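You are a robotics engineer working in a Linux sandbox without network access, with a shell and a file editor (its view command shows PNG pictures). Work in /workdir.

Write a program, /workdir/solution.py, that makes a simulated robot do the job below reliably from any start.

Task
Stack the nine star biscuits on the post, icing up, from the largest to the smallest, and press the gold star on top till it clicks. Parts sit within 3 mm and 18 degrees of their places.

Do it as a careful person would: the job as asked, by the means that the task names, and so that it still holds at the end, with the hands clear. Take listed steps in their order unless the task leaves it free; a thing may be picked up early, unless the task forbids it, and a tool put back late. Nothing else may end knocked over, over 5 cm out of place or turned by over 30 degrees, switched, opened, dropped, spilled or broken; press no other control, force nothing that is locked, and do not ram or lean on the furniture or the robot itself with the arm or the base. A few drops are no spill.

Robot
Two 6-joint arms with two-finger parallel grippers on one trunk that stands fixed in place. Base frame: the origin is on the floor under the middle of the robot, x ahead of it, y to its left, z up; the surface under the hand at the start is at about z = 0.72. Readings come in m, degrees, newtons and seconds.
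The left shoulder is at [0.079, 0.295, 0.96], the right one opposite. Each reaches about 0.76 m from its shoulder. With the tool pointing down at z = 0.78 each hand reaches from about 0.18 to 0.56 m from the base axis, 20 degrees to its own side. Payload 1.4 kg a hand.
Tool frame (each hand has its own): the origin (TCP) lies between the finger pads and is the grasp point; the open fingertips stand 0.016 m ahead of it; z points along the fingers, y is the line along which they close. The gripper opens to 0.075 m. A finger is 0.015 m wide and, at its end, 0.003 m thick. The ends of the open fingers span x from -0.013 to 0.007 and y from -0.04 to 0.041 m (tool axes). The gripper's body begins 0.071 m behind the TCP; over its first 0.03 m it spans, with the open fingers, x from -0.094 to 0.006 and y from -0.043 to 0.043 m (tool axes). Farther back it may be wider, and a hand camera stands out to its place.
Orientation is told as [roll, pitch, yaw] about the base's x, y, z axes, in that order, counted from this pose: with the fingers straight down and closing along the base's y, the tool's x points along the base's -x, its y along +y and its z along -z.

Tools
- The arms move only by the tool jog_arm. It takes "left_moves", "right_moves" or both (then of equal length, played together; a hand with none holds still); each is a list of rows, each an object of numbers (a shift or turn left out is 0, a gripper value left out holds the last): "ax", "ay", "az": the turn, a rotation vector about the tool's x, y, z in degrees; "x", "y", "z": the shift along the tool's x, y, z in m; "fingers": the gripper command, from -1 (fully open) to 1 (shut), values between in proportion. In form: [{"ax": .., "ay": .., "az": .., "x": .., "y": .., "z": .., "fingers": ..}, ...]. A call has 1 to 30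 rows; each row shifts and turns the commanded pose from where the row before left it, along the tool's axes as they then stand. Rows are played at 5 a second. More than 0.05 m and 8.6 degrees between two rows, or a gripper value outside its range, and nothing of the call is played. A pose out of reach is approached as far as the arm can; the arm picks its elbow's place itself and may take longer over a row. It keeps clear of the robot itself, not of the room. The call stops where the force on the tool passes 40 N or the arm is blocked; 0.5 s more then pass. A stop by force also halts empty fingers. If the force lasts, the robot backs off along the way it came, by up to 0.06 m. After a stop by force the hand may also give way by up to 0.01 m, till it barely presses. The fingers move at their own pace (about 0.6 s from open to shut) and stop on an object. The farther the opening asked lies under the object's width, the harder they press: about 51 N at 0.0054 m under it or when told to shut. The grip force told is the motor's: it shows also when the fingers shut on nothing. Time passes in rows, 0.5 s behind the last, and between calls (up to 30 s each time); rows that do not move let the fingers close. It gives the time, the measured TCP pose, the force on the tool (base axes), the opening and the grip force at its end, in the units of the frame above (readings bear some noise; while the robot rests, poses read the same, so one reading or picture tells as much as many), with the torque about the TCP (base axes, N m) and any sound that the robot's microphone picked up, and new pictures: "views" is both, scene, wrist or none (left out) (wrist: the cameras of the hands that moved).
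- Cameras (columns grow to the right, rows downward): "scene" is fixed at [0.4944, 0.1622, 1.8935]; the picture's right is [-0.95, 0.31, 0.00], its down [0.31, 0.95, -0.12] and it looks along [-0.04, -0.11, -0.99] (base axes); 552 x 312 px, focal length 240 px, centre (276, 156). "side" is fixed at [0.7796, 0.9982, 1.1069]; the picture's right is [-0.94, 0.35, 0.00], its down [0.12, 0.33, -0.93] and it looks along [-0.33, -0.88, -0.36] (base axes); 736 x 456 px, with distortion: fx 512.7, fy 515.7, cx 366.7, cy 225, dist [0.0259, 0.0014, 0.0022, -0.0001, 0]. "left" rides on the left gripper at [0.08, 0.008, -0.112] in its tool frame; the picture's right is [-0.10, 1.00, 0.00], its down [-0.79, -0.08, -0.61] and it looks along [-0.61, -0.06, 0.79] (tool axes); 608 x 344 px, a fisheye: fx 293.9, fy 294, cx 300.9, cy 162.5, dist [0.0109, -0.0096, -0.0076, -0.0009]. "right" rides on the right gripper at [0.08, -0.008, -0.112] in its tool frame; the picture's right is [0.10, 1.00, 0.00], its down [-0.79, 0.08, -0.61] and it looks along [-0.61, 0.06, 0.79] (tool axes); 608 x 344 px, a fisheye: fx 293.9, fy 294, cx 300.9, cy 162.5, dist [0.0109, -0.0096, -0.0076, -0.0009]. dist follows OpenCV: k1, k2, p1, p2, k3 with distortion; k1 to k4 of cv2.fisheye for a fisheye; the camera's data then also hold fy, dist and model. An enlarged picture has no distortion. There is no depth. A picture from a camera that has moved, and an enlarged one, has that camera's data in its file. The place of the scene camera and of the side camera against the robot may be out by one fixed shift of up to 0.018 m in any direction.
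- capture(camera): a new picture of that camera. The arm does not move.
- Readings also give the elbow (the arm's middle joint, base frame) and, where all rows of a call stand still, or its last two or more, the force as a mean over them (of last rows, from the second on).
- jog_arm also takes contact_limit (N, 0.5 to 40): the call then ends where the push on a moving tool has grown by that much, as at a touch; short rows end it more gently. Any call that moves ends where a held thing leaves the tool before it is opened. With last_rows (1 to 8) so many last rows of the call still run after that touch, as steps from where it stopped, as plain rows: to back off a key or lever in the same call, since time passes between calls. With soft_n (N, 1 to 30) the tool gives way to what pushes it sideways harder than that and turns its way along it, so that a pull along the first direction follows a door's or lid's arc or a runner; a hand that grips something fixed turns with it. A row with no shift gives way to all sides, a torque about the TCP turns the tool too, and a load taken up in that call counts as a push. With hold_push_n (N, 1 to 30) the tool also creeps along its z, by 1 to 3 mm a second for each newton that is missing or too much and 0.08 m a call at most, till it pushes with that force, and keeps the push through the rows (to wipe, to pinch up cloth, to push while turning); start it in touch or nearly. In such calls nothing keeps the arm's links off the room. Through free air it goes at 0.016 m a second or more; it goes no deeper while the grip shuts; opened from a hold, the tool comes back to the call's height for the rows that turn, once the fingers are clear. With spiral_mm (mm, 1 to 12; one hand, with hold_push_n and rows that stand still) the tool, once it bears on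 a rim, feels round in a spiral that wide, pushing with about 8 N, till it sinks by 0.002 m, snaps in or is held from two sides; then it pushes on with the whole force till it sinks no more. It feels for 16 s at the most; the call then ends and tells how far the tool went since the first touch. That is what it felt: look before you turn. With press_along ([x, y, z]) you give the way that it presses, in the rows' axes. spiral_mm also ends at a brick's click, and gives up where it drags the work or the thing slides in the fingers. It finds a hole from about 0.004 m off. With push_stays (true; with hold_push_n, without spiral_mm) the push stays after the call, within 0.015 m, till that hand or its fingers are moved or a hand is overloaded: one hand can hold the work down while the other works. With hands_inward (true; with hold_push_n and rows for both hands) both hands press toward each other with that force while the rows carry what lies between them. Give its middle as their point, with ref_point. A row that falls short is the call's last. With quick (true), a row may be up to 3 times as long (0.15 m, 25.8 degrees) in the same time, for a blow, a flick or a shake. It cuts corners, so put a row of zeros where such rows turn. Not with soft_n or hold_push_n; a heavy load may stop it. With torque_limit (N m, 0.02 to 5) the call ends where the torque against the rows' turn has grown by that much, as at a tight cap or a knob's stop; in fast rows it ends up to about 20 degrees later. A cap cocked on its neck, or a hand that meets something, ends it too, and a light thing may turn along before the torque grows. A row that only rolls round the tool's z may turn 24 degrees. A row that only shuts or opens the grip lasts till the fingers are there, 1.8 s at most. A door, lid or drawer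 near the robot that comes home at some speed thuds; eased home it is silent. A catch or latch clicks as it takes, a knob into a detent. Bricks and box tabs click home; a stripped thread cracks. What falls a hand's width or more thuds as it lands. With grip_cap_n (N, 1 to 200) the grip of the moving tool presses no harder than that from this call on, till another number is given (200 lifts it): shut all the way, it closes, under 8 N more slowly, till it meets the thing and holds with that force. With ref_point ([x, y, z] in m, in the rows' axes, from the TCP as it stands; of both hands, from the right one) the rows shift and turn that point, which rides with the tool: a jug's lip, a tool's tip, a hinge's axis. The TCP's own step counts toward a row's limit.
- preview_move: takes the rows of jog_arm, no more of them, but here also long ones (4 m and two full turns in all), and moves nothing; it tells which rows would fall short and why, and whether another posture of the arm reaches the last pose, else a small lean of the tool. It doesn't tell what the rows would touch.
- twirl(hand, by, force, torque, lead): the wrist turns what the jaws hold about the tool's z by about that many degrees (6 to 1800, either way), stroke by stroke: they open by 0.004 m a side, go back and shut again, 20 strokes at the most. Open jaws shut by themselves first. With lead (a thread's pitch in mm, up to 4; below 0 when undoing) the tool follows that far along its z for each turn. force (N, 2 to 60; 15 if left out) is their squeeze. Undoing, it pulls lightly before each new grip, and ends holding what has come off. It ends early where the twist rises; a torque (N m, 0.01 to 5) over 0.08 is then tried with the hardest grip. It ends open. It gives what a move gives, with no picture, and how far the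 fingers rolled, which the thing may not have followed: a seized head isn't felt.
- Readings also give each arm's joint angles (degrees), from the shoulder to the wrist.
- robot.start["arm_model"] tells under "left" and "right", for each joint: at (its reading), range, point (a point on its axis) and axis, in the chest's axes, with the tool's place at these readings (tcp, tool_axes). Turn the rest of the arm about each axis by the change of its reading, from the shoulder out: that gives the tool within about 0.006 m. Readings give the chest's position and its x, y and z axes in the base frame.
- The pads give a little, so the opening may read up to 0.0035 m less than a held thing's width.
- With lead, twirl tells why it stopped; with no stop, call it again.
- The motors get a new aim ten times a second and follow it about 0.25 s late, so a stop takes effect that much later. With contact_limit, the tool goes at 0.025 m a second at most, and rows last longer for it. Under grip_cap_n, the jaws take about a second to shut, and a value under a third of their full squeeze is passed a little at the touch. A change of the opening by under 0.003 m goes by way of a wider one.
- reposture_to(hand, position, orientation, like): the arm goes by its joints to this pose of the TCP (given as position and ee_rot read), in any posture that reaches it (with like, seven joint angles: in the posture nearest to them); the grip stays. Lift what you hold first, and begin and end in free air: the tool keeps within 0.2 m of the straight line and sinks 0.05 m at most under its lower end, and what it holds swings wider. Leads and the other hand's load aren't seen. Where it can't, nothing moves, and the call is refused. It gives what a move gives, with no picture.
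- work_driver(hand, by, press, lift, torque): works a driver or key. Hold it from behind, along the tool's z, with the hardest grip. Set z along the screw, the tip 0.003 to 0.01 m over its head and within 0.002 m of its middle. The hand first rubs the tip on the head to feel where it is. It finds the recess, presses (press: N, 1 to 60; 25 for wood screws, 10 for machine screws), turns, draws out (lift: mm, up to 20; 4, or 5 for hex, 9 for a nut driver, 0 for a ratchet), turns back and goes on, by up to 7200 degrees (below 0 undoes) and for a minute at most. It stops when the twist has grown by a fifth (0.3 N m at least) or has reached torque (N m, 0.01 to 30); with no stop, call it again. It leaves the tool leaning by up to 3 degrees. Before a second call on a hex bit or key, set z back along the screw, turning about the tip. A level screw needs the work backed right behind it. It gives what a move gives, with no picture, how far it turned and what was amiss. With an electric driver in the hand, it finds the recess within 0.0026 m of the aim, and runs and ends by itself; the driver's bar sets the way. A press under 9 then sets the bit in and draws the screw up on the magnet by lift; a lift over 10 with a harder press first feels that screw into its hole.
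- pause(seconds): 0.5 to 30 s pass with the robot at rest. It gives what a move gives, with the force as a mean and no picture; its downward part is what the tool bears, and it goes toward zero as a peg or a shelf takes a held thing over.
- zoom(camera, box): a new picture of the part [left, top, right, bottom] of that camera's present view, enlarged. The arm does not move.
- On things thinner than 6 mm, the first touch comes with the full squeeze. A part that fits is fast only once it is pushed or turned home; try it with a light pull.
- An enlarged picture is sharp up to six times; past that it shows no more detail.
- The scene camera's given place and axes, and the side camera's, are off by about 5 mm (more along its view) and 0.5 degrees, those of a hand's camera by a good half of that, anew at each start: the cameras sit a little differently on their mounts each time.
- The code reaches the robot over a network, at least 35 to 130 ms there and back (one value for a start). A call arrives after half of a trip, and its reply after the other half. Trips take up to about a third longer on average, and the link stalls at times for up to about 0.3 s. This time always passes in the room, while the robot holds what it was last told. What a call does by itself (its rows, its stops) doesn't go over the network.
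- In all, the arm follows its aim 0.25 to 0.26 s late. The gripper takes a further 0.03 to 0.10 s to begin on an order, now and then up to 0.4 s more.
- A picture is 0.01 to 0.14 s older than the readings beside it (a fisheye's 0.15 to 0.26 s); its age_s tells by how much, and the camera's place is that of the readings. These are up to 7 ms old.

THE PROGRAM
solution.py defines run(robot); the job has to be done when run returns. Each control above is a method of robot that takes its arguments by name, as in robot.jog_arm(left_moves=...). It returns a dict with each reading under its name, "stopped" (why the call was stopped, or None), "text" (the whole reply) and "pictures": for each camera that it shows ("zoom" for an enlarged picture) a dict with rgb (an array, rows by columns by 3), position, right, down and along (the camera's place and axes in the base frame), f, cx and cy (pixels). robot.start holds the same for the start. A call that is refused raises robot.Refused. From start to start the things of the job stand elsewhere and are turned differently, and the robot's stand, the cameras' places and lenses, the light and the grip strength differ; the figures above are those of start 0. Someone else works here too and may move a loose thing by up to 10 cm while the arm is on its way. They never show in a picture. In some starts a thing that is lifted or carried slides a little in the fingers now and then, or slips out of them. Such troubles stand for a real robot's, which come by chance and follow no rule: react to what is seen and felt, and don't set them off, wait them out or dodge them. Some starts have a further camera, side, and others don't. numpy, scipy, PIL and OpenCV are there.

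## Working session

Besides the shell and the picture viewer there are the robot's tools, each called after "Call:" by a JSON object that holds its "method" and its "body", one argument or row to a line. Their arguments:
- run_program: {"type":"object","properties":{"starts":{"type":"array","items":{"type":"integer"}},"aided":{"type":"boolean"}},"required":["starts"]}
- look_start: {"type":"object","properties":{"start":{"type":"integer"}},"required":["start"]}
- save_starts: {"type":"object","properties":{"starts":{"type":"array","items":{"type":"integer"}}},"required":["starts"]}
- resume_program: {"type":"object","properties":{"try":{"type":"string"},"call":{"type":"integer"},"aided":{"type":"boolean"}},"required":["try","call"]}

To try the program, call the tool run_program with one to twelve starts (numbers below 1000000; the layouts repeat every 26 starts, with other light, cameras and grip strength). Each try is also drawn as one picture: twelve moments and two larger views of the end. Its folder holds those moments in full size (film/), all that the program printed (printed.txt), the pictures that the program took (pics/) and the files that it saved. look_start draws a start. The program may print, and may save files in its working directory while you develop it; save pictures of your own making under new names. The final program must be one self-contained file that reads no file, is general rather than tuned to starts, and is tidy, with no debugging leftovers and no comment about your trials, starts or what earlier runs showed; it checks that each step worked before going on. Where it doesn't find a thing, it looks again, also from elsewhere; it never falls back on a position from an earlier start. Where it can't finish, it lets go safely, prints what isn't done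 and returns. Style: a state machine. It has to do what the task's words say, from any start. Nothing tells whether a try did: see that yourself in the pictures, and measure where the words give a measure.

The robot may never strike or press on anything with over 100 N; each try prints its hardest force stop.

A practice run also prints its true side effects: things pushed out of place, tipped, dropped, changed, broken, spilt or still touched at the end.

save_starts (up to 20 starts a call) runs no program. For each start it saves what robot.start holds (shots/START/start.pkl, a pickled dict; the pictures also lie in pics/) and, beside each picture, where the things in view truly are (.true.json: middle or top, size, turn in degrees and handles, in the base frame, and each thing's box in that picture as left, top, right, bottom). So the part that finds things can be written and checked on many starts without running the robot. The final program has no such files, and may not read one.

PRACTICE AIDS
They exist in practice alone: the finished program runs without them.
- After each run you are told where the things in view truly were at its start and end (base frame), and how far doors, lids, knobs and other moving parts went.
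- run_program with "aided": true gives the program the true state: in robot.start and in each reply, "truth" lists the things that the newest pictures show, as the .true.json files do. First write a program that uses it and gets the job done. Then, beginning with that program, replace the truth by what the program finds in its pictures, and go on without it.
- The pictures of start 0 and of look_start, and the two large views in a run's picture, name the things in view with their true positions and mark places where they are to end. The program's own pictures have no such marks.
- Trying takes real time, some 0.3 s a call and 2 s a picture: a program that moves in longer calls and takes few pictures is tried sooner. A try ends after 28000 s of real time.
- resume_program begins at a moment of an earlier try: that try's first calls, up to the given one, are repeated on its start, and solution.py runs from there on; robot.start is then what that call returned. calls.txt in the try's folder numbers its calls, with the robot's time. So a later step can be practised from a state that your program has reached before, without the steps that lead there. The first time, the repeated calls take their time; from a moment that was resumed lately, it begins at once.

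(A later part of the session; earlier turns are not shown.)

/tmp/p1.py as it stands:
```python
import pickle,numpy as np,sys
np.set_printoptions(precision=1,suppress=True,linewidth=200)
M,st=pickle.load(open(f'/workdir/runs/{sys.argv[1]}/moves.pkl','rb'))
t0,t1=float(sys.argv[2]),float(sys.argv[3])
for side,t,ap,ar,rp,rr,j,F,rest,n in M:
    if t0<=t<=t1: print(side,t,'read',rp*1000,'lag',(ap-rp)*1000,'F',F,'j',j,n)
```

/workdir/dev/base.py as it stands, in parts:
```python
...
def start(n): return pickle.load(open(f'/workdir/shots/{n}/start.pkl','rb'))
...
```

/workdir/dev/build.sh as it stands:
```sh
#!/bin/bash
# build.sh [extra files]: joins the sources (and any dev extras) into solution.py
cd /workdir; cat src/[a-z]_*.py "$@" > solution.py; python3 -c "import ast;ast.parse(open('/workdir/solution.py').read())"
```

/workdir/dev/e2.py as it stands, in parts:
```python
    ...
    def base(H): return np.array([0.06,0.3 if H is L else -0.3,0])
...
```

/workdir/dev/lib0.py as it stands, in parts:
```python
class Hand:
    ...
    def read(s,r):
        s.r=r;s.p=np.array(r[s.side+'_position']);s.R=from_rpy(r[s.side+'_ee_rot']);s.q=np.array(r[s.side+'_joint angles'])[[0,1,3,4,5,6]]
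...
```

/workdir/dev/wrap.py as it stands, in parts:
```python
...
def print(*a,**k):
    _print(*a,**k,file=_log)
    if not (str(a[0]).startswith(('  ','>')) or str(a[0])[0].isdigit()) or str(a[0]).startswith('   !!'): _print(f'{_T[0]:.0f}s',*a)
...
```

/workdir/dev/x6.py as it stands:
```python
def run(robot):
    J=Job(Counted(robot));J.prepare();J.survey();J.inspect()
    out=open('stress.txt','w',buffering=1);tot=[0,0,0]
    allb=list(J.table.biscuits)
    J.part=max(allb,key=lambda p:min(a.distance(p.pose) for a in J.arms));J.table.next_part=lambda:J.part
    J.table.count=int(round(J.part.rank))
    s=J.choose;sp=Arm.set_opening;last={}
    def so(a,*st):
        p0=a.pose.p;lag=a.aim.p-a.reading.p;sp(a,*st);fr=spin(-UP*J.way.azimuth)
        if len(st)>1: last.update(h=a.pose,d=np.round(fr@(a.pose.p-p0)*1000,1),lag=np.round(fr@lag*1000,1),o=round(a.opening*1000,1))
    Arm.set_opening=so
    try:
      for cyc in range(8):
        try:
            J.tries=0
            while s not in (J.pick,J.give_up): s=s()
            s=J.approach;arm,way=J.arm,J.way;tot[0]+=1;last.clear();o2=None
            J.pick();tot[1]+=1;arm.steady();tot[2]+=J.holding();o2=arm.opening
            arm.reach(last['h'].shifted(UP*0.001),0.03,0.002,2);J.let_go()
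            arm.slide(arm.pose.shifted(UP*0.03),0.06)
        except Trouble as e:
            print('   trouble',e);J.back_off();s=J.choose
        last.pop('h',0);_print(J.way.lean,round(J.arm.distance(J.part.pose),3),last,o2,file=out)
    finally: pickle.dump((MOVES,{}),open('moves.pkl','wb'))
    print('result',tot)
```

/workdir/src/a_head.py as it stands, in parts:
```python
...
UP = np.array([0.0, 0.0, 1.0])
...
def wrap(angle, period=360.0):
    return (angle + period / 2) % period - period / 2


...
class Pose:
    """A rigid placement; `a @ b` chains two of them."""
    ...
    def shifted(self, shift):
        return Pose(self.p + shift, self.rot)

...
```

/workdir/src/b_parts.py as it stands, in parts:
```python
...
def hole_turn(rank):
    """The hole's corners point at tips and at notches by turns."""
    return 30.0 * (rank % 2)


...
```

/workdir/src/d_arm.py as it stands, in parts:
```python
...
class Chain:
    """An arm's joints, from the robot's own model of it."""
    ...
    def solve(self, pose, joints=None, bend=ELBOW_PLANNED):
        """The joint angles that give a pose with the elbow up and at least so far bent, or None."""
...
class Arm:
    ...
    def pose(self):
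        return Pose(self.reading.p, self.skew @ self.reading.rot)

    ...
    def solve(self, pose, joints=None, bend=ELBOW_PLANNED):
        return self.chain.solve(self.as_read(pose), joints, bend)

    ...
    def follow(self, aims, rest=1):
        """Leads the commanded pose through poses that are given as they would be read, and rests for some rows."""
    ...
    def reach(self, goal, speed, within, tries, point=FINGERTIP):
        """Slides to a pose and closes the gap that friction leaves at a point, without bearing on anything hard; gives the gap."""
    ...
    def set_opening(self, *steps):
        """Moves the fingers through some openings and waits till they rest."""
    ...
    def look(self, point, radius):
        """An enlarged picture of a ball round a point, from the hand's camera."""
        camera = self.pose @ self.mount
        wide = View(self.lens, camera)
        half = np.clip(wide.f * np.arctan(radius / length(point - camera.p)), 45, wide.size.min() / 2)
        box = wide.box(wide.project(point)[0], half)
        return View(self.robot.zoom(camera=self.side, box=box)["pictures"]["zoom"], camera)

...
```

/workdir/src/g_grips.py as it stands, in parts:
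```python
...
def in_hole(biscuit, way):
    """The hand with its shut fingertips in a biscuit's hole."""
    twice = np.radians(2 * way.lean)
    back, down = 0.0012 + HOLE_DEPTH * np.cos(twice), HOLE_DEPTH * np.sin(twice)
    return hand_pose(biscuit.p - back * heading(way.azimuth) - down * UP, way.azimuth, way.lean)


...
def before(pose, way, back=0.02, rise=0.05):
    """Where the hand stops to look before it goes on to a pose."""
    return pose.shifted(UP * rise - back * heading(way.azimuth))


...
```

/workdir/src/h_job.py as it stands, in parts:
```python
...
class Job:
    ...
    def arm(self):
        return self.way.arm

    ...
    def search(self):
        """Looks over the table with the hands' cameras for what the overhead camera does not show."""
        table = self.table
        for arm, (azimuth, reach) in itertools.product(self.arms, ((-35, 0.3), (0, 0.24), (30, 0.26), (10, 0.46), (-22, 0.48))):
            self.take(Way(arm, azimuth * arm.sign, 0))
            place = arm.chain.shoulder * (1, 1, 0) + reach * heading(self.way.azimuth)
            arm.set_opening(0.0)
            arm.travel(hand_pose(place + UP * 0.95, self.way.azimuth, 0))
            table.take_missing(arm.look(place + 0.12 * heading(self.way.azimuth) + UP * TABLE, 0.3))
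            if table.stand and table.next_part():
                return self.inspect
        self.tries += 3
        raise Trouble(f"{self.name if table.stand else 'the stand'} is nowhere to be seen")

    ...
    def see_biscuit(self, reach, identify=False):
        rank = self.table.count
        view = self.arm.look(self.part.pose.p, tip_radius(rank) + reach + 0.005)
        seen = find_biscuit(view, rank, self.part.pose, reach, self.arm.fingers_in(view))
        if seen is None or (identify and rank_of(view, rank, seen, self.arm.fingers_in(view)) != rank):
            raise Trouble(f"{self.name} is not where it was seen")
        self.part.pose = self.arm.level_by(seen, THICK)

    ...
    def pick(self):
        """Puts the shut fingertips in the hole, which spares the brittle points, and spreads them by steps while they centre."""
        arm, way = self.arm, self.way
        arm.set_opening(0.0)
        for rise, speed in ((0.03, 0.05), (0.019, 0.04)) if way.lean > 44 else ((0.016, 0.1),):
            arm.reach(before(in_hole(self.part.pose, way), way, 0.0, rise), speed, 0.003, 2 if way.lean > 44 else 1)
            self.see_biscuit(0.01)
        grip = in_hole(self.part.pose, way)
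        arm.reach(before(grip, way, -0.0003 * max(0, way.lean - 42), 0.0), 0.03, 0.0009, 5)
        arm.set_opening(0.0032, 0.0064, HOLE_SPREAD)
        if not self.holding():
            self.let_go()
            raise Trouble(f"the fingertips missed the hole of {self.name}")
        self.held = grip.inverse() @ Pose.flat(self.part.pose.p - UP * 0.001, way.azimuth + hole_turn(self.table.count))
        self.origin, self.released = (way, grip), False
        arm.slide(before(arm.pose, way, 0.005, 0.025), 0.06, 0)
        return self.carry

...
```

```bash
cd /workdir; for s in 28 54 2 36 67; do echo $s; sed 's/array//g' runs/049_start$s/stress.txt; grep -h trouble runs/049_start$s/log.txt; grep -c " pull k" runs/049_start$s/log.txt; done; grep -B7 trouble runs/049_start36/log.txt | cut -c1-110; grep -B8 -A3 '!!' runs/049_start54/log.txt
```

```text
28
52 0.717 {'d': ([ 4.7, -0.7,  5.2]), 'lag': ([ 0.2,  2.1, -3.1]), 'o': 10.5} None
52 0.712 {'d': ([-0.5,  0.7,  3.1]), 'lag': ([-2.6,  2.6, -3.2]), 'o': 7.0} 0.007
52 0.712 {'d': ([0.3, 0. , 0.3]), 'lag': ([-3. ,  2.4, -7.2]), 'o': 6.2} 0.0066
52 0.718 {'d': ([0.3, 0.7, 3.5]), 'lag': ([-0. ,  1.6, -0.6]), 'o': 6.6} 0.0066
52 0.712 {'d': ([0.9, 0.2, 1.2]), 'lag': ([ 0.4,  1.7, -2.8]), 'o': 6.6} 0.0066
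52 0.717 {'d': ([1. , 0.1, 1.7]), 'lag': ([-1.9,  2. , -5.3]), 'o': 6.6} 0.0066
52 0.713 {'d': ([ 0.7, -0.5,  1.2]), 'lag': ([ 0.8, -0.3, -1.2]), 'o': 6.2} 0.0066
52 0.715 {'d': ([ 0. , -0.5,  1.7]), 'lag': ([-0.2,  0.6, -3.7]), 'o': 6.6} 0.0066
   trouble the fingertips missed the hole of biscuit 4
6
54
52 0.722 {'d': ([1.6, 0.1, 5. ]), 'lag': ([-1.8,  0.8,  0.4]), 'o': 9.9} None
52 0.723 {'d': ([-0.4,  0.4,  0. ]), 'lag': ([-3.1,  0.5, -2.9]), 'o': 9.9} None
52 0.716 {'d': ([1.6, 0.4, 1.5]), 'lag': ([ -1.5,   0.6, -12.4]), 'o': 6.5} 0.0068
52 0.717 {'d': ([0.7, 0.3, 5.8]), 'lag': ([-2.6,  3.4, -8.6]), 'o': 9.9} None
48 0.711 {'d': ([ 0.6, -0.1,  1.9]), 'lag': ([ -8.4,   2.1, -19.3]), 'o': 6.5} 0.0065
52 0.707 {'d': ([0.6, 0.5, 1. ]), 'lag': ([ -5.5,   1.9, -16. ]), 'o': 6.5} 0.0065
52 0.708 {'d': ([ 0.1, -0.4,  0. ]), 'lag': ([ -2.8,   1.2, -14. ]), 'o': 6.5} 0.0065
52 0.71 {'d': ([ 0.5, -0. ,  0.6]), 'lag': ([ -2.6,   1.3, -13.3]), 'o': 6.5} 0.0065
   trouble the fingertips missed the hole of biscuit 4
   trouble the fingertips missed the hole of biscuit 4
   trouble the fingertips missed the hole of biscuit 4
12
2
52 0.72 {'d': ([ 2.9, -0.3,  2.2]), 'lag': ([-2.2,  2. , -6. ]), 'o': 6.2} 0.0062
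52 0.713 {'d': ([ 1. , -0.3,  1.5]), 'lag': ([-2.1, -1.7, -5.3]), 'o': 7.6} 0.0101
52 0.71 {'d': ([ 2.4, -0.7,  4.4]), 'lag': ([-1.1, -0.4, -1.5]), 'o': 10.9} None
52 0.715 {'d': ([2.1, 0.3, 2.2]), 'lag': ([-1.2, -2.5, -1.4]), 'o': 6.4} 0.0067
52 0.723 {'d': ([4.8, 0.4, 5.6]), 'lag': ([-1.8, -1.7, -2.5]), 'o': 10.9} None
52 0.71 {'d': ([0.9, 0.3, 0.4]), 'lag': ([-3.7,  2. , -5.8]), 'o': 6.7} 0.0067
52 0.709 {'d': ([ 0.5, -0.3,  0.9]), 'lag': ([-2.8,  0.4, -2.6]), 'o': 7.0} 0.0076
52 0.707 {'d': ([0.4, 0.3, 1.1]), 'lag': ([-3.7, -0.7, -4.1]), 'o': 6.7} 0.0067
   trouble the fingertips missed the hole of biscuit 4
   trouble the fingertips missed the hole of biscuit 4
7
36
52 0.685 {'d': ([ 3.5, -1.2,  5.6]), 'lag': ([-6. ,  4.3, -9.7]), 'o': 11.0} None
48 0.682 {'d': ([2.1, 0.2, 3.4]), 'lag': ([-4.8, -0.6, -5.4]), 'o': 7.0} 0.007
48 0.681 {'d': ([ 0.2, -0.4,  1.7]), 'lag': ([-5.6, -1.5, -3.9]), 'o': 6.5} 0.0065
52 0.682 {'d': ([ 3.4, -1. ,  6.3]), 'lag': ([-3.2, -0.7, -4.4]), 'o': 10.5} None
52 0.688 {'d': ([ 3. , -0.3,  6.4]), 'lag': ([-3.5,  0.1, -2.1]), 'o': 10.5} None
52 0.691 {'d': ([ 2.1, -0.2,  7. ]), 'lag': ([-3.9,  1.7, -4.8]), 'o': 11.0} None
48 0.677 {'d': ([3.6, 1. , 2.8]), 'lag': ([ 2.6,  2.2, -2.1]), 'o': 6.7} 0.0067
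48 0.679 {'d': ([1.9, 0. , 1.8]), 'lag': ([ 2.2, -0.7, -1.7]), 'o': 6.5} 0.0065
   trouble the fingertips missed the hole of biscuit 7
   trouble the fingertips missed the hole of biscuit 7
   trouble the fingertips missed the hole of biscuit 7
   trouble the fingertips missed the hole of biscuit 7
17
67
48 0.703 {'d': ([2.9, 0.4, 4. ]), 'lag': ([-2.9, -1.2, -3.6]), 'o': 7.0} 0.0071
48 0.706 {'d': ([ 0. , -0.1,  0.7]), 'lag': ([-4.4, -2.7, -5.5]), 'o': 6.2} 0.0064
48 0.702 {'d': ([-0.3,  0.1,  0.3]), 'lag': ([-3.6, -0.8, -4.2]), 'o': 6.4} 0.0064
48 0.697 {'d': ([0.9, 0.1, 3.9]), 'lag': ([-2.4, -2. , -0.7]), 'o': 7.2} 0.0073
48 0.7 {'d': ([-0.5,  0.1,  1.2]), 'lag': ([-4.2, -1.4, -4.4]), 'o': 6.5} 0.0065
48 0.698 {'d': ([ 0.9,  0.4, -1. ]), 'lag': ([-2.3, -0.3, -3.5]), 'o': 6.5} 0.0066
48 0.696 {'d': ([2. , 0.6, 2.2]), 'lag': ([-4.1, -0.9, -2.5]), 'o': 6.2} 0.0064
48 0.696 {'d': ([ 2.3, -0. ,  3.6]), 'lag': ([-3.6, -1.9, -2.5]), 'o': 7.2} 0.0072
1
   [5] biscuit [1.0] 359 [-6.1 -1.9 -0.7] [-0.   0.1  0. ]
52s approach k=6 left az=12 lean=52 r0 s0 open=0.0 calls=42
   [6] biscuit [1.0] 359 [ 0.1 -1.   0.3] [0.1 0.  0.1]
57s pick k=6 left az=13 lean=52 r0 s0 open=0.0 calls=45
   [7] biscuit [0.99] 357 [0.1 2.4 0.3] [-0.   0.1  0.2]
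   [8] biscuit [0.97] 348 [ 0.2  0.4 -0.1] [-0.  -0.1 -0. ]
   settle 1 0.6 [0.3 0.  0.5] 0.5
   trouble the fingertips missed the hole of biscuit 7
--
   settle 3 1.1 [ 0.9 -0.2  0.5] 0.6
225s approach k=6 left az=-13 lean=48 r0 s0 open=2.0 calls=192
   [28] biscuit [0.99] 356 [ 1.9 -0.  -0.1] [-0.  -0.1  0.3]
228s pick k=6 left az=7 lean=52 r0 s0 open=2.0 calls=195
   [29] biscuit [0.99] 355 [-0.9 -2.2  0.2] [-0.   0.1 -0.1]
   [30] biscuit [0.97] 349 [-0.2 -0.2  0.1] [ 0.  -0.1 -0.1]
   settle 2 1.1 [0.3 0.3 1. ] 0.3
   trouble the fingertips missed the hole of biscuit 7
--
   [45] biscuit [0.99] 358 [ 6.6 -0.9  0.4] [ 0.  -0.1  1.2]
352s approach k=6 left az=-1 lean=52 r0 s0 open=0.0 calls=304
   [46] biscuit [0.99] 355 [-0.7 -1.3 -0.5] [0.  0.3 0.1]
356s pick k=6 left az=-0 lean=52 r0 s0 open=0.0 calls=306
   [47] biscuit [0.99] 355 [-0.1  0.3  0.1] [0.1 0.1 0. ]
   [48] biscuit [0.97] 349 [-0.3  0.1  0.2] [-0.  -0.1 -0. ]
   settle 3 0.9 [-0.4 -0.4  0.7] 0.1
   trouble the fingertips missed the hole of biscuit 7
--
   [61] biscuit [1.0] 359 [ 5.  -0.8  0.3] [ 0.  -0.1  0.8]
466s approach k=6 left az=2 lean=52 r0 s0 open=0.0 calls=396
   [62] biscuit [0.99] 355 [-0.4 -1.1 -0.6] [0.1 0.2 0.2]
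470s pick k=6 left az=2 lean=52 r0 s0 open=0.0 calls=398
   [63] biscuit [0.99] 355 [-0.3  1.2  0.2] [ 0. -0.  0.]
   [64] biscuit [0.97] 349 [ 0.3  0.3 -0. ] [-0.   0.   0.1]
   settle 3 1.3 [-0.8 -0.5  0.8] 0.5
   trouble the fingertips missed the hole of biscuit 7
   [30] biscuit [0.98] 353 [ 3.6 -1.1 -0.3] [-0.  0.  0.]
   settle 1 0.1 [ 0.1 -0.1  0.1] 0.5
   [31] biscuit [0.98] 353 [ 0.5 -1.5  1.7] [-0.3 -0.   1.4]
316s scout k=3 right az=-11 lean=46 r0 s90 open=0.0 calls=253
   [32] biscuit [0.96] 347 [ 6.6  4.8 -4. ] [ 0.1 -0.7  0.6]
320s pull k=3 right az=-11 lean=46 r0 s90 open=0.0 calls=255
   [33] biscuit [0.99] 355 [-4.  -0.7  3. ] [ 0.2  0.8 -0.3]
   [34] biscuit [0.99] 340 [ 5.1 -5.4 -0.7] [ 0.  -0.1 -0.1]
   !! None stopped in row 1 (right hand): the arm was blocked; the commanded pose is now the measured one
   settle 0 18.7 [ 7.  -2.2 17.2] 1.2
   [35] biscuit [0.98] 354 [-3.4 -3.9  2.1] [-0.4  0.   1.8]
346s scout k=3 right az=-12 lean=36 r0 s90 open=0.0 calls=271
```

```bash
cd /workdir; python3 /tmp/p1.py 049_start54 320 346 | cut -c1-170; grep -n "" runs/049_start54/calls.txt | sed -n 258,270p | cut -c1-200; python3 - <<'E'
exec(open('/workdir/dev/base.py').read())
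st=start(2) if glob.glob('/workdir/shots/2') else start(int(sorted(glob.glob('/workdir/shots/*'))[0].split('/')[-1]))
c=Chain(st,'right');print(c.straight,c.low,c.high)
M,_=pickle.load(open('/workdir/runs/049_start54/moves.pkl','rb'))
for side,t,ap,ar,rp,rr,j,F,rest,n in M:
    if 325<t<342: print(t,'aim joints',c.solve(Pose(ap,ar),j,2),'read',j)
E
```

```text
right 320.5 read [ 687.4 -424.3  854.9] lag [-3.7  5.7 -6.3] F [0.6, -0.4, -0.3] j [-10.5  55.8  63.4  10.1  92.4  -1.8] 17
right 326.8 read [ 753.5 -424.1  821.4] lag [-0.9  1.  -2. ] F [-0.4, -0.3, -1.1] j [-10.5  69.6  54.8  -1.2 103.2  78.9] 17
right 331.4 read [ 765.4 -430.4  785.5] lag [-0.  -1.9  1.3] F [-3.2, 0.5, 0.1] j [-10.9  80.6  38.4   7.3 102.9  79.6] 7
right 336.9 read [ 764.3 -435.3  747.3] lag [ 3.  -0.8  5.7] F [4.0, -1.1, -0.7] j [-11.4  86.6  34.9   5.  102.2  80.3] 7
right 342.7 read [ 750.4 -446.8  762.5] lag [-16.1  -1.  -33.5] F [0.8, 0.0, 1.2] j [-13.   77.7  55.1 -12.3 100.5  79.8] 25
right 343.9 read [ 750.  -445.5  765.1] lag [ 0.4 -1.3 -2.6] F [1.4, 0.2, -0.4] j [-12.9  77.   56.1 -12.9 100.3  79.7] 1
right 345.5 read [ 743.1 -443.6  817.4] lag [ 0.  -0.7 -4.5] F [0.5, -0.6, -0.8] j [-12.9  67.7  62.1  -9.1 100.6  79.9] 4
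258:258 326.9 s zoom
259:259 329.8 s jog_arm
260:260 330.6 s jog_arm
261:261 331.4 s jog_arm
262:262 331.5 s zoom
263:263 333.8 s jog_arm
264:264 334.6 s jog_arm
265:265 335.3 s jog_arm
266:266 336.1 s jog_arm
267:267 336.9 s jog_arm
268:268 342.7 s jog_arm
269:269 343.9 s jog_arm
270:270 345.5 s jog_arm
13.777336056028531 [-148.  -88.    2.  -88.    2. -118.] [173. 118. 175.  88. 178. 118.]
326.8 aim joints [-10.3  69.4  55.8  -2.1 103.5  79.2] read [-10.5  69.6  54.8  -1.2 103.2  78.9]
331.4 aim joints [-11.   80.1  39.3   6.4 102.8  79.8] read [-10.9  80.6  38.4   7.3 102.9  79.6]
336.9 aim joints [-11.5  86.3  34.8   4.3 102.2  80.2] read [-11.4  86.6  34.9   5.  102.2  80.3]
```

```bash
cd /workdir; cat > solution.py <<'E'
def run(robot):
    def show(l,r):
        print(l,r['t'],'F',r['right_wrist_force'],r['right_position'],r['right_ee_rot'],r['right_joint angles'],r.get('stopped'))
    show('start',robot.start);print(robot.start.get('text','')[:500])
    for i in range(5):
        r=robot.jog_arm(right_moves=[{}]);show(i,r)
        if r['stopped']: print(r['text'][:600])
    robot.capture(camera='right');robot.capture(camera='side')
E
```

```text
(no output)
```

Call:
{"method": "resume_program", "body": {
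  "try": "049_start54",
  "call": 263
}}

```text
start 54: the program ran to its end; ended at 338 s after 7 calls; force stops 0; side effects: star biscuit4 is still touched; picture: runs/050_start54/film.png
truly, at the start (base frame, m): iced star biscuit middle [0.673, -0.073, 0.726], turned -47.0 degrees; iced star biscuit middle [0.545, 0.36, 0.73], turned -32.0 degrees; iced star biscuit middle [0.548, 0.108, 0.73], turned 163.0 degrees; iced star biscuit middle [0.767, -0.49, 0.726], turned -10.0 degrees; iced star biscuit middle [0.289, -0.311, 0.726], turned -123.0 degrees; iced star biscuit middle [0.319, 0.024, 0.726], turned -96.0 degrees; iced star biscuit middle [0.591, 0.225, 0.73], turned 102.0 degrees; iced star biscuit middle [0.518, -0.222, 0.73], turned -109.0 degrees; iced star biscuit middle [0.399, 0.158, 0.726], turned 34.0 degrees; gold star finial middle [0.535, -0.448, 0.747], turned -31.0 degrees; biscuit tree stand middle [0.52, -0.07, 0.79], turned -90.0 degrees; baking sheet middle [0.594, -0.357, 0.724], turned -83.0 degrees
truly, at the end (base frame, m): iced star biscuit middle [0.673, -0.073, 0.726], turned -47.0 degrees; iced star biscuit middle [0.545, 0.36, 0.73], turned -32.0 degrees; iced star biscuit middle [0.548, 0.108, 0.73], turned 163.0 degrees; iced star biscuit middle [0.781, -0.435, 0.726], turned 176.0 degrees; iced star biscuit middle [0.289, -0.311, 0.726], turned -123.0 degrees; iced star biscuit middle [0.319, 0.024, 0.726], turned -96.0 degrees; iced star biscuit middle [0.591, 0.225, 0.73], turned 102.0 degrees; iced star biscuit middle [0.517, -0.221, 0.73], turned -110.0 degrees; iced star biscuit middle [0.399, 0.158, 0.726], turned 34.0 degrees; gold star finial middle [0.533, -0.448, 0.747], turned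 -32.0 degrees; baking sheet middle [0.592, -0.357, 0.724], turned -84.0 degrees; biscuit tree stand middle [0.52, -0.07, 0.79], turned -90.0 degrees
start 333.8 F [-15.3, 3.4, 7.8] [0.7867, -0.4406, 0.8058] [60.2, -14.6, -107.3] [-11.5, 84.7, 0.0, 30.8, 4.0, 102.2, 80.1] None
t: 333.8
left_position: [0.0991, 0.5514, 0.99]
left_ee_rot: [0.0, -19.9, 79.9]
left_wrist_force: [0.5, -0.4, 0.4]
left_moment: [-0.03, 0.03, 0.01]
left_opening: 0.0749
left_finger_force: 0.2
left_joint angles: [-81.3, -12.7, 0.0, 113.4, 59.4, 89.5, -1.3]
left_elbow: [0.054, 0.263, 1.218]
right_position: [0.7867, -0.4406, 0.8058]
right_ee_rot: [60.2, -14.6, -107.3]
right_wrist_force: [-15.3, 3.4, 7.8]
right_moment: [-0.02, 0.02, -0.01]
right_opening: 0.0
right_finger_force: 38.6
right_joint angle
0 334.6 F [-25.5, 6.1, 10.0] [0.7714, -0.4376, 0.7704] [55.6, -15.0, -106.1] [-11.5, 84.7, 0.0, 35.3, 4.0, 102.2, 80.1] None
1 335.3 F [4.4, -0.8, -0.6] [0.7672, -0.436, 0.7532] [54.1, -15.0, -105.7] [-11.5, 86.3, 0.0, 34.9, 4.2, 102.2, 80.3] stopped in row 1 (right hand): the arm was blocked; the commanded pose is now the measured one
t: 335.3
left_position: [0.0991, 0.5514, 0.99]
left_ee_rot: [0.0, -19.9, 79.9]
left_wrist_force: [-0.1, 0.0, 0.1]
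left_mean force: [0.58, -0.56, 0.41]
left_moment: [0.0, -0.01, 0.03]
left_opening: 0.0749
left_finger_force: 0.0
left_joint angles: [-81.3, -12.7, 0.0, 113.4, 59.4, 89.5, -1.3]
left_elbow: [0.054, 0.263, 1.218]
right_position: [0.7672, -0.436, 0.7532]
right_ee_rot: [54.1, -15.0, -105.7]
right_wrist_force: [4.4, -0.8, -0.6]
right_mean force: [-27.84, 5.65, 10.17]
right_moment: [0.03, 0.1, -0.02]
right_opening: 0.0
right_finger_force: 38.4
right_joint angles: [-11.5, 86.3, 0.0, 34.9,
2 336.1 F [3.9, 0.0, -1.6] [0.7594, -0.4343, 0.7362] [51.4, -15.1, -105.0] [-11.4, 87.2, 0.0, 34.9, 5.9, 102.2, 80.3] None
3 336.9 F [4.0, -1.4, -2.3] [0.7645, -0.4354, 0.7474] [53.1, -15.0, -105.5] [-11.4, 86.6, 0.0, 34.9, 5.0, 102.2, 80.3] None
4 337.6 F [3.0, -1.2, 0.5] [0.7717, -0.4367, 0.7633] [55.8, -14.8, -106.2] [-11.4, 85.8, 0.0, 34.7, 3.2, 102.2, 80.3] None
```

```bash
cd /workdir; python3 - <<'E'
p='src/h_job.py';s=open(p).read()
old=s[s.index("        arm.set_opening(0.0)\n        for rise, speed"):s.index("        arm.set_opening(0.0032")]
new='''        slant = max(0, way.lean - 42)       # flatter fingers need a stretched arm, and they ride up the hole's near rim
        arm.set_opening(0.0)
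        for rise in (0.03, 0.019) if slant else (0.016,):
            arm.reach(before(in_hole(self.part.pose, way), way, 0.0, rise), 0.05 if slant else 0.1, 0.003, 1)
            self.see_biscuit(0.01)
        grip = in_hole(self.part.pose, way)
        arm.reach(before(grip, way, -0.0003 * slant, 0.0), 0.03, 0.0009, 5)
        if slant:
            arm.follow([arm.aim.shifted(-UP * 0.0012 * slant)])
'''
s=s.replace(old,new)
open(p,'w').write(s)
p='dev/x6.py';s=open(p).read()
s=s.replace("range(8)","range(7)").replace("last,o2,file=out","round(wrap(J.way.azimuth-J.part.pose.yaw-hole_turn(J.table.count),60)),last,o2,file=out")
s=s.replace("p0=a.pose.p;","len(st)>1 and cv2.imwrite(f'in_{tot[0]}.jpg',a.look(J.part.pose.p,0.02).rgb[...,::-1]);p0=a.pose.p;")
s=s.replace("arm.reach(last['h'].shifted(UP*0.001),0.03,0.002,2)","arm.reach(last['h'].shifted(UP*0.001),0.03,0.003,1)")
open(p,'w').write(s)
E
dev/build.sh dev/wrap.py dev/x6.py
```

```text
(no output)
```

Call:
{"method": "run_program", "body": {
  "starts": [28,54,2,36]
}}

```text
start 28: the program ran to its end; ended at 607 s after 502 calls; force stops 0; side effects: none; picture: runs/051_start28/film.png
truly, at the start (base frame, m): iced star biscuit middle [0.673, -0.073, 0.726], turned -47.0 degrees; iced star biscuit middle [0.545, 0.36, 0.73], turned -32.0 degrees; iced star biscuit middle [0.548, 0.108, 0.73], turned 163.0 degrees; iced star biscuit middle [0.767, -0.49, 0.726], turned -10.0 degrees; iced star biscuit middle [0.289, -0.311, 0.726], turned -123.0 degrees; iced star biscuit middle [0.319, 0.024, 0.726], turned -96.0 degrees; iced star biscuit middle [0.591, 0.225, 0.73], turned 102.0 degrees; iced star biscuit middle [0.518, -0.222, 0.73], turned -109.0 degrees; iced star biscuit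 middle [0.399, 0.158, 0.726], turned 34.0 degrees; gold star finial middle [0.535, -0.448, 0.747], turned -31.0 degrees; biscuit tree stand middle [0.52, -0.07, 0.79], turned -90.0 degrees; baking sheet middle [0.582, 0.241, 0.724], turned -91.0 degrees; baking sheet middle [0.594, -0.357, 0.724], turned -83.0 degrees
truly, at the end (base frame, m): iced star biscuit middle [0.673, -0.073, 0.726], turned -47.0 degrees; iced star biscuit middle [0.545, 0.36, 0.73], turned -32.0 degrees; iced star biscuit middle [0.548, 0.108, 0.73], turned 163.0 degrees; iced star biscuit middle [0.772, -0.35, 0.726], turned -3.0 degrees; iced star biscuit middle [0.289, -0.311, 0.726], turned -123.0 degrees; iced star biscuit middle [0.319, 0.024, 0.726], turned -96.0 degrees; iced star biscuit middle [0.591, 0.225, 0.73], turned 102.0 degrees; iced star biscuit middle [0.516, -0.22, 0.73], turned -111.0 degrees; iced star biscuit middle [0.399, 0.158, 0.726], turned 34.0 degrees; gold star finial middle [0.527, -0.447, 0.747], turned -32.0 degrees; baking sheet middle [0.588, -0.357, 0.724], turned -85.0 degrees; biscuit tree stand middle [0.52, -0.07, 0.79], turned -90.0 degrees
607s result [7, 6, 6]

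start 54: the program ran to its end; ended at 641 s after 528 calls; force stops 0; side effects: none; picture: runs/051_start54/film.png
truly, at the start (base frame, m): iced star biscuit middle [0.673, -0.073, 0.726], turned -47.0 degrees; iced star biscuit middle [0.545, 0.36, 0.73], turned -32.0 degrees; iced star biscuit middle [0.548, 0.108, 0.73], turned 163.0 degrees; iced star biscuit middle [0.767, -0.49, 0.726], turned -10.0 degrees; iced star biscuit middle [0.289, -0.311, 0.726], turned -123.0 degrees; iced star biscuit middle [0.319, 0.024, 0.726], turned -96.0 degrees; iced star biscuit middle [0.591, 0.225, 0.73], turned 102.0 degrees; iced star biscuit middle [0.518, -0.222, 0.73], turned -109.0 degrees; iced star biscuit middle [0.399, 0.158, 0.726], turned 34.0 degrees; gold star finial middle [0.535, -0.448, 0.747], turned -31.0 degrees; biscuit tree stand middle [0.52, -0.07, 0.79], turned -90.0 degrees; baking sheet middle [0.594, -0.357, 0.724], turned -83.0 degrees
truly, at the end (base frame, m): iced star biscuit middle [0.673, -0.073, 0.726], turned -47.0 degrees; iced star biscuit middle [0.545, 0.36, 0.73], turned -32.0 degrees; iced star biscuit middle [0.548, 0.108, 0.73], turned 163.0 degrees; iced star biscuit middle [0.772, -0.32, 0.726], turned -5.0 degrees; iced star biscuit middle [0.289, -0.311, 0.726], turned -123.0 degrees; iced star biscuit middle [0.319, 0.024, 0.726], turned -96.0 degrees; iced star biscuit middle [0.591, 0.225, 0.73], turned 102.0 degrees; iced star biscuit middle [0.517, -0.221, 0.73], turned -110.0 degrees; iced star biscuit middle [0.399, 0.158, 0.726], turned 34.0 degrees; gold star finial middle [0.53, -0.448, 0.747], turned -32.0 degrees; baking sheet middle [0.59, -0.357, 0.724], turned -84.0 degrees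; biscuit tree stand middle [0.52, -0.07, 0.79], turned -90.0 degrees
641s result [7, 6, 6]

start 2: the program ran to its end; ended at 602 s after 478 calls; force stops 0; side effects: none; picture: runs/051_start2/film.png
truly, at the start (base frame, m): iced star biscuit middle [0.673, -0.073, 0.726], turned -47.0 degrees; iced star biscuit middle [0.545, 0.36, 0.73], turned -32.0 degrees; iced star biscuit middle [0.548, 0.108, 0.73], turned 163.0 degrees; iced star biscuit middle [0.767, -0.49, 0.726], turned -10.0 degrees; iced star biscuit middle [0.289, -0.311, 0.726], turned -123.0 degrees; iced star biscuit middle [0.319, 0.024, 0.726], turned -96.0 degrees; iced star biscuit middle [0.591, 0.225, 0.73], turned 102.0 degrees; iced star biscuit middle [0.518, -0.222, 0.73], turned -109.0 degrees; iced star biscuit middle [0.399, 0.158, 0.726], turned 34.0 degrees; gold star finial middle [0.535, -0.448, 0.747], turned -31.0 degrees; biscuit tree stand middle [0.52, -0.07, 0.79], turned -90.0 degrees; baking sheet middle [0.582, 0.241, 0.724], turned -91.0 degrees; baking sheet middle [0.594, -0.357, 0.724], turned -83.0 degrees
truly, at the end (base frame, m): iced star biscuit middle [0.673, -0.073, 0.726], turned -47.0 degrees; iced star biscuit middle [0.545, 0.36, 0.73], turned -32.0 degrees; iced star biscuit middle [0.548, 0.108, 0.73], turned 163.0 degrees; iced star biscuit middle [0.766, -0.402, 0.726], turned -72.0 degrees; iced star biscuit middle [0.289, -0.311, 0.726], turned -123.0 degrees; iced star biscuit middle [0.319, 0.024, 0.726], turned -96.0 degrees; iced star biscuit middle [0.591, 0.225, 0.73], turned 102.0 degrees; iced star biscuit middle [0.515, -0.22, 0.73], turned -112.0 degrees; iced star biscuit middle [0.399, 0.158,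 0.726], turned 34.0 degrees; gold star finial middle [0.523, -0.447, 0.747], turned -33.0 degrees; baking sheet middle [0.585, -0.358, 0.724], turned -85.0 degrees; biscuit tree stand middle [0.52, -0.07, 0.79], turned -90.0 degrees
602s result [7, 3, 3]

start 36: the program ran to its end; ended at 930 s after 763 calls; force stops 0; side effects: none; picture: runs/051_start36/film.png
truly, at the start (base frame, m): iced star biscuit middle [0.688, 0.025, 0.726], turned -24.0 degrees; iced star biscuit middle [0.481, 0.474, 0.73], turned -31.0 degrees; iced star biscuit middle [0.563, 0.257, 0.73], turned -71.0 degrees; iced star biscuit middle [0.616, -0.154, 0.73], turned -39.0 degrees; iced star biscuit middle [0.508, -0.332, 0.73], turned -39.0 degrees; iced star biscuit middle [0.373, 0.277, 0.726], turned 51.0 degrees; iced star biscuit middle [0.759, 0.224, 0.726], turned -147.0 degrees; iced star biscuit middle [0.503, -0.096, 0.73], turned 154.0 degrees; iced star biscuit middle [0.372, 0.082, 0.726], turned -4.0 degrees; gold star finial middle [0.295, -0.1, 0.743], turned 66.0 degrees; biscuit tree stand middle [0.47, 0.08, 0.79], turned -90.0 degrees; baking sheet middle [0.52, 0.355, 0.724], turned -90.0 degrees; baking sheet middle [0.564, -0.203, 0.724], turned -92.0 degrees
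truly, at the end (base frame, m): iced star biscuit middle [0.688, 0.025, 0.726], turned -24.0 degrees; iced star biscuit middle [0.481, 0.474, 0.73], turned -31.0 degrees; iced star biscuit middle [0.558, 0.261, 0.73], turned -80.0 degrees; iced star biscuit middle [0.616, -0.154, 0.73], turned -39.0 degrees; iced star biscuit middle [0.508, -0.332, 0.73], turned -39.0 degrees; iced star biscuit middle [0.373, 0.277, 0.726], turned 51.0 degrees; iced star biscuit middle [0.745, 0.212, 0.726], turned -164.0 degrees; iced star biscuit middle [0.503, -0.096, 0.73], turned 154.0 degrees; iced star biscuit middle [0.372, 0.082, 0.726], turned -4.0 degrees; gold star finial middle [0.295, -0.1, 0.743], turned 66.0 degrees; baking sheet middle [0.52, 0.355, 0.724], turned -90.0 degrees; biscuit tree stand middle [0.47, 0.08, 0.79], turned -90.0 degrees
930s result [7, 3, 3]
```

```bash
cd /workdir; ls; ls src dev; cat dev/build.sh; wc -l src/*.py; ls runs | tail -20
```

```text
dev
pics
runs
shots
solution.py
src
start0
dev:
base.py
build.sh
cal.py
cal1.py
cal2.py
cal3.py
e1.py
e10.py
e11.py
e2.py
e3.py
e4.py
e5.py
e6.py
e7.py
e8.py
e9.py
geo1.py
kin.py
lib0.py
m.png
m1.png
m2.png
mont.py
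showlog.py
summ.py
wrap.py
x1.py
x2.py
x3.py
x4.py
x5.py
x6.py
x7.py
x_stuck.py

src:
a_head.py
b_parts.py
c_vision.py
d_arm.py
e_see.py
f_table.py
g_grips.py
h_job.py
#!/bin/bash
# build.sh [extra files]: joins the sources (and any dev extras) into solution.py
cd /workdir; cat src/[a-z]_*.py "$@" > solution.py; python3 -c "import ast;ast.parse(open('/workdir/solution.py').read())"
  103 src/a_head.py
   79 src/b_parts.py
  255 src/c_vision.py
  306 src/d_arm.py
  170 src/e_see.py
  108 src/f_table.py
  137 src/g_grips.py
  431 src/h_job.py
 1589 total
044_start51
044_start55
044_start81
045_start28
046_start28
046_start36
046_start54
046_start80
047_start28
048_start28
049_start2
049_start28
049_start36
049_start54
049_start67
050_start54
051_start2
051_start28
051_start36
051_start54
```

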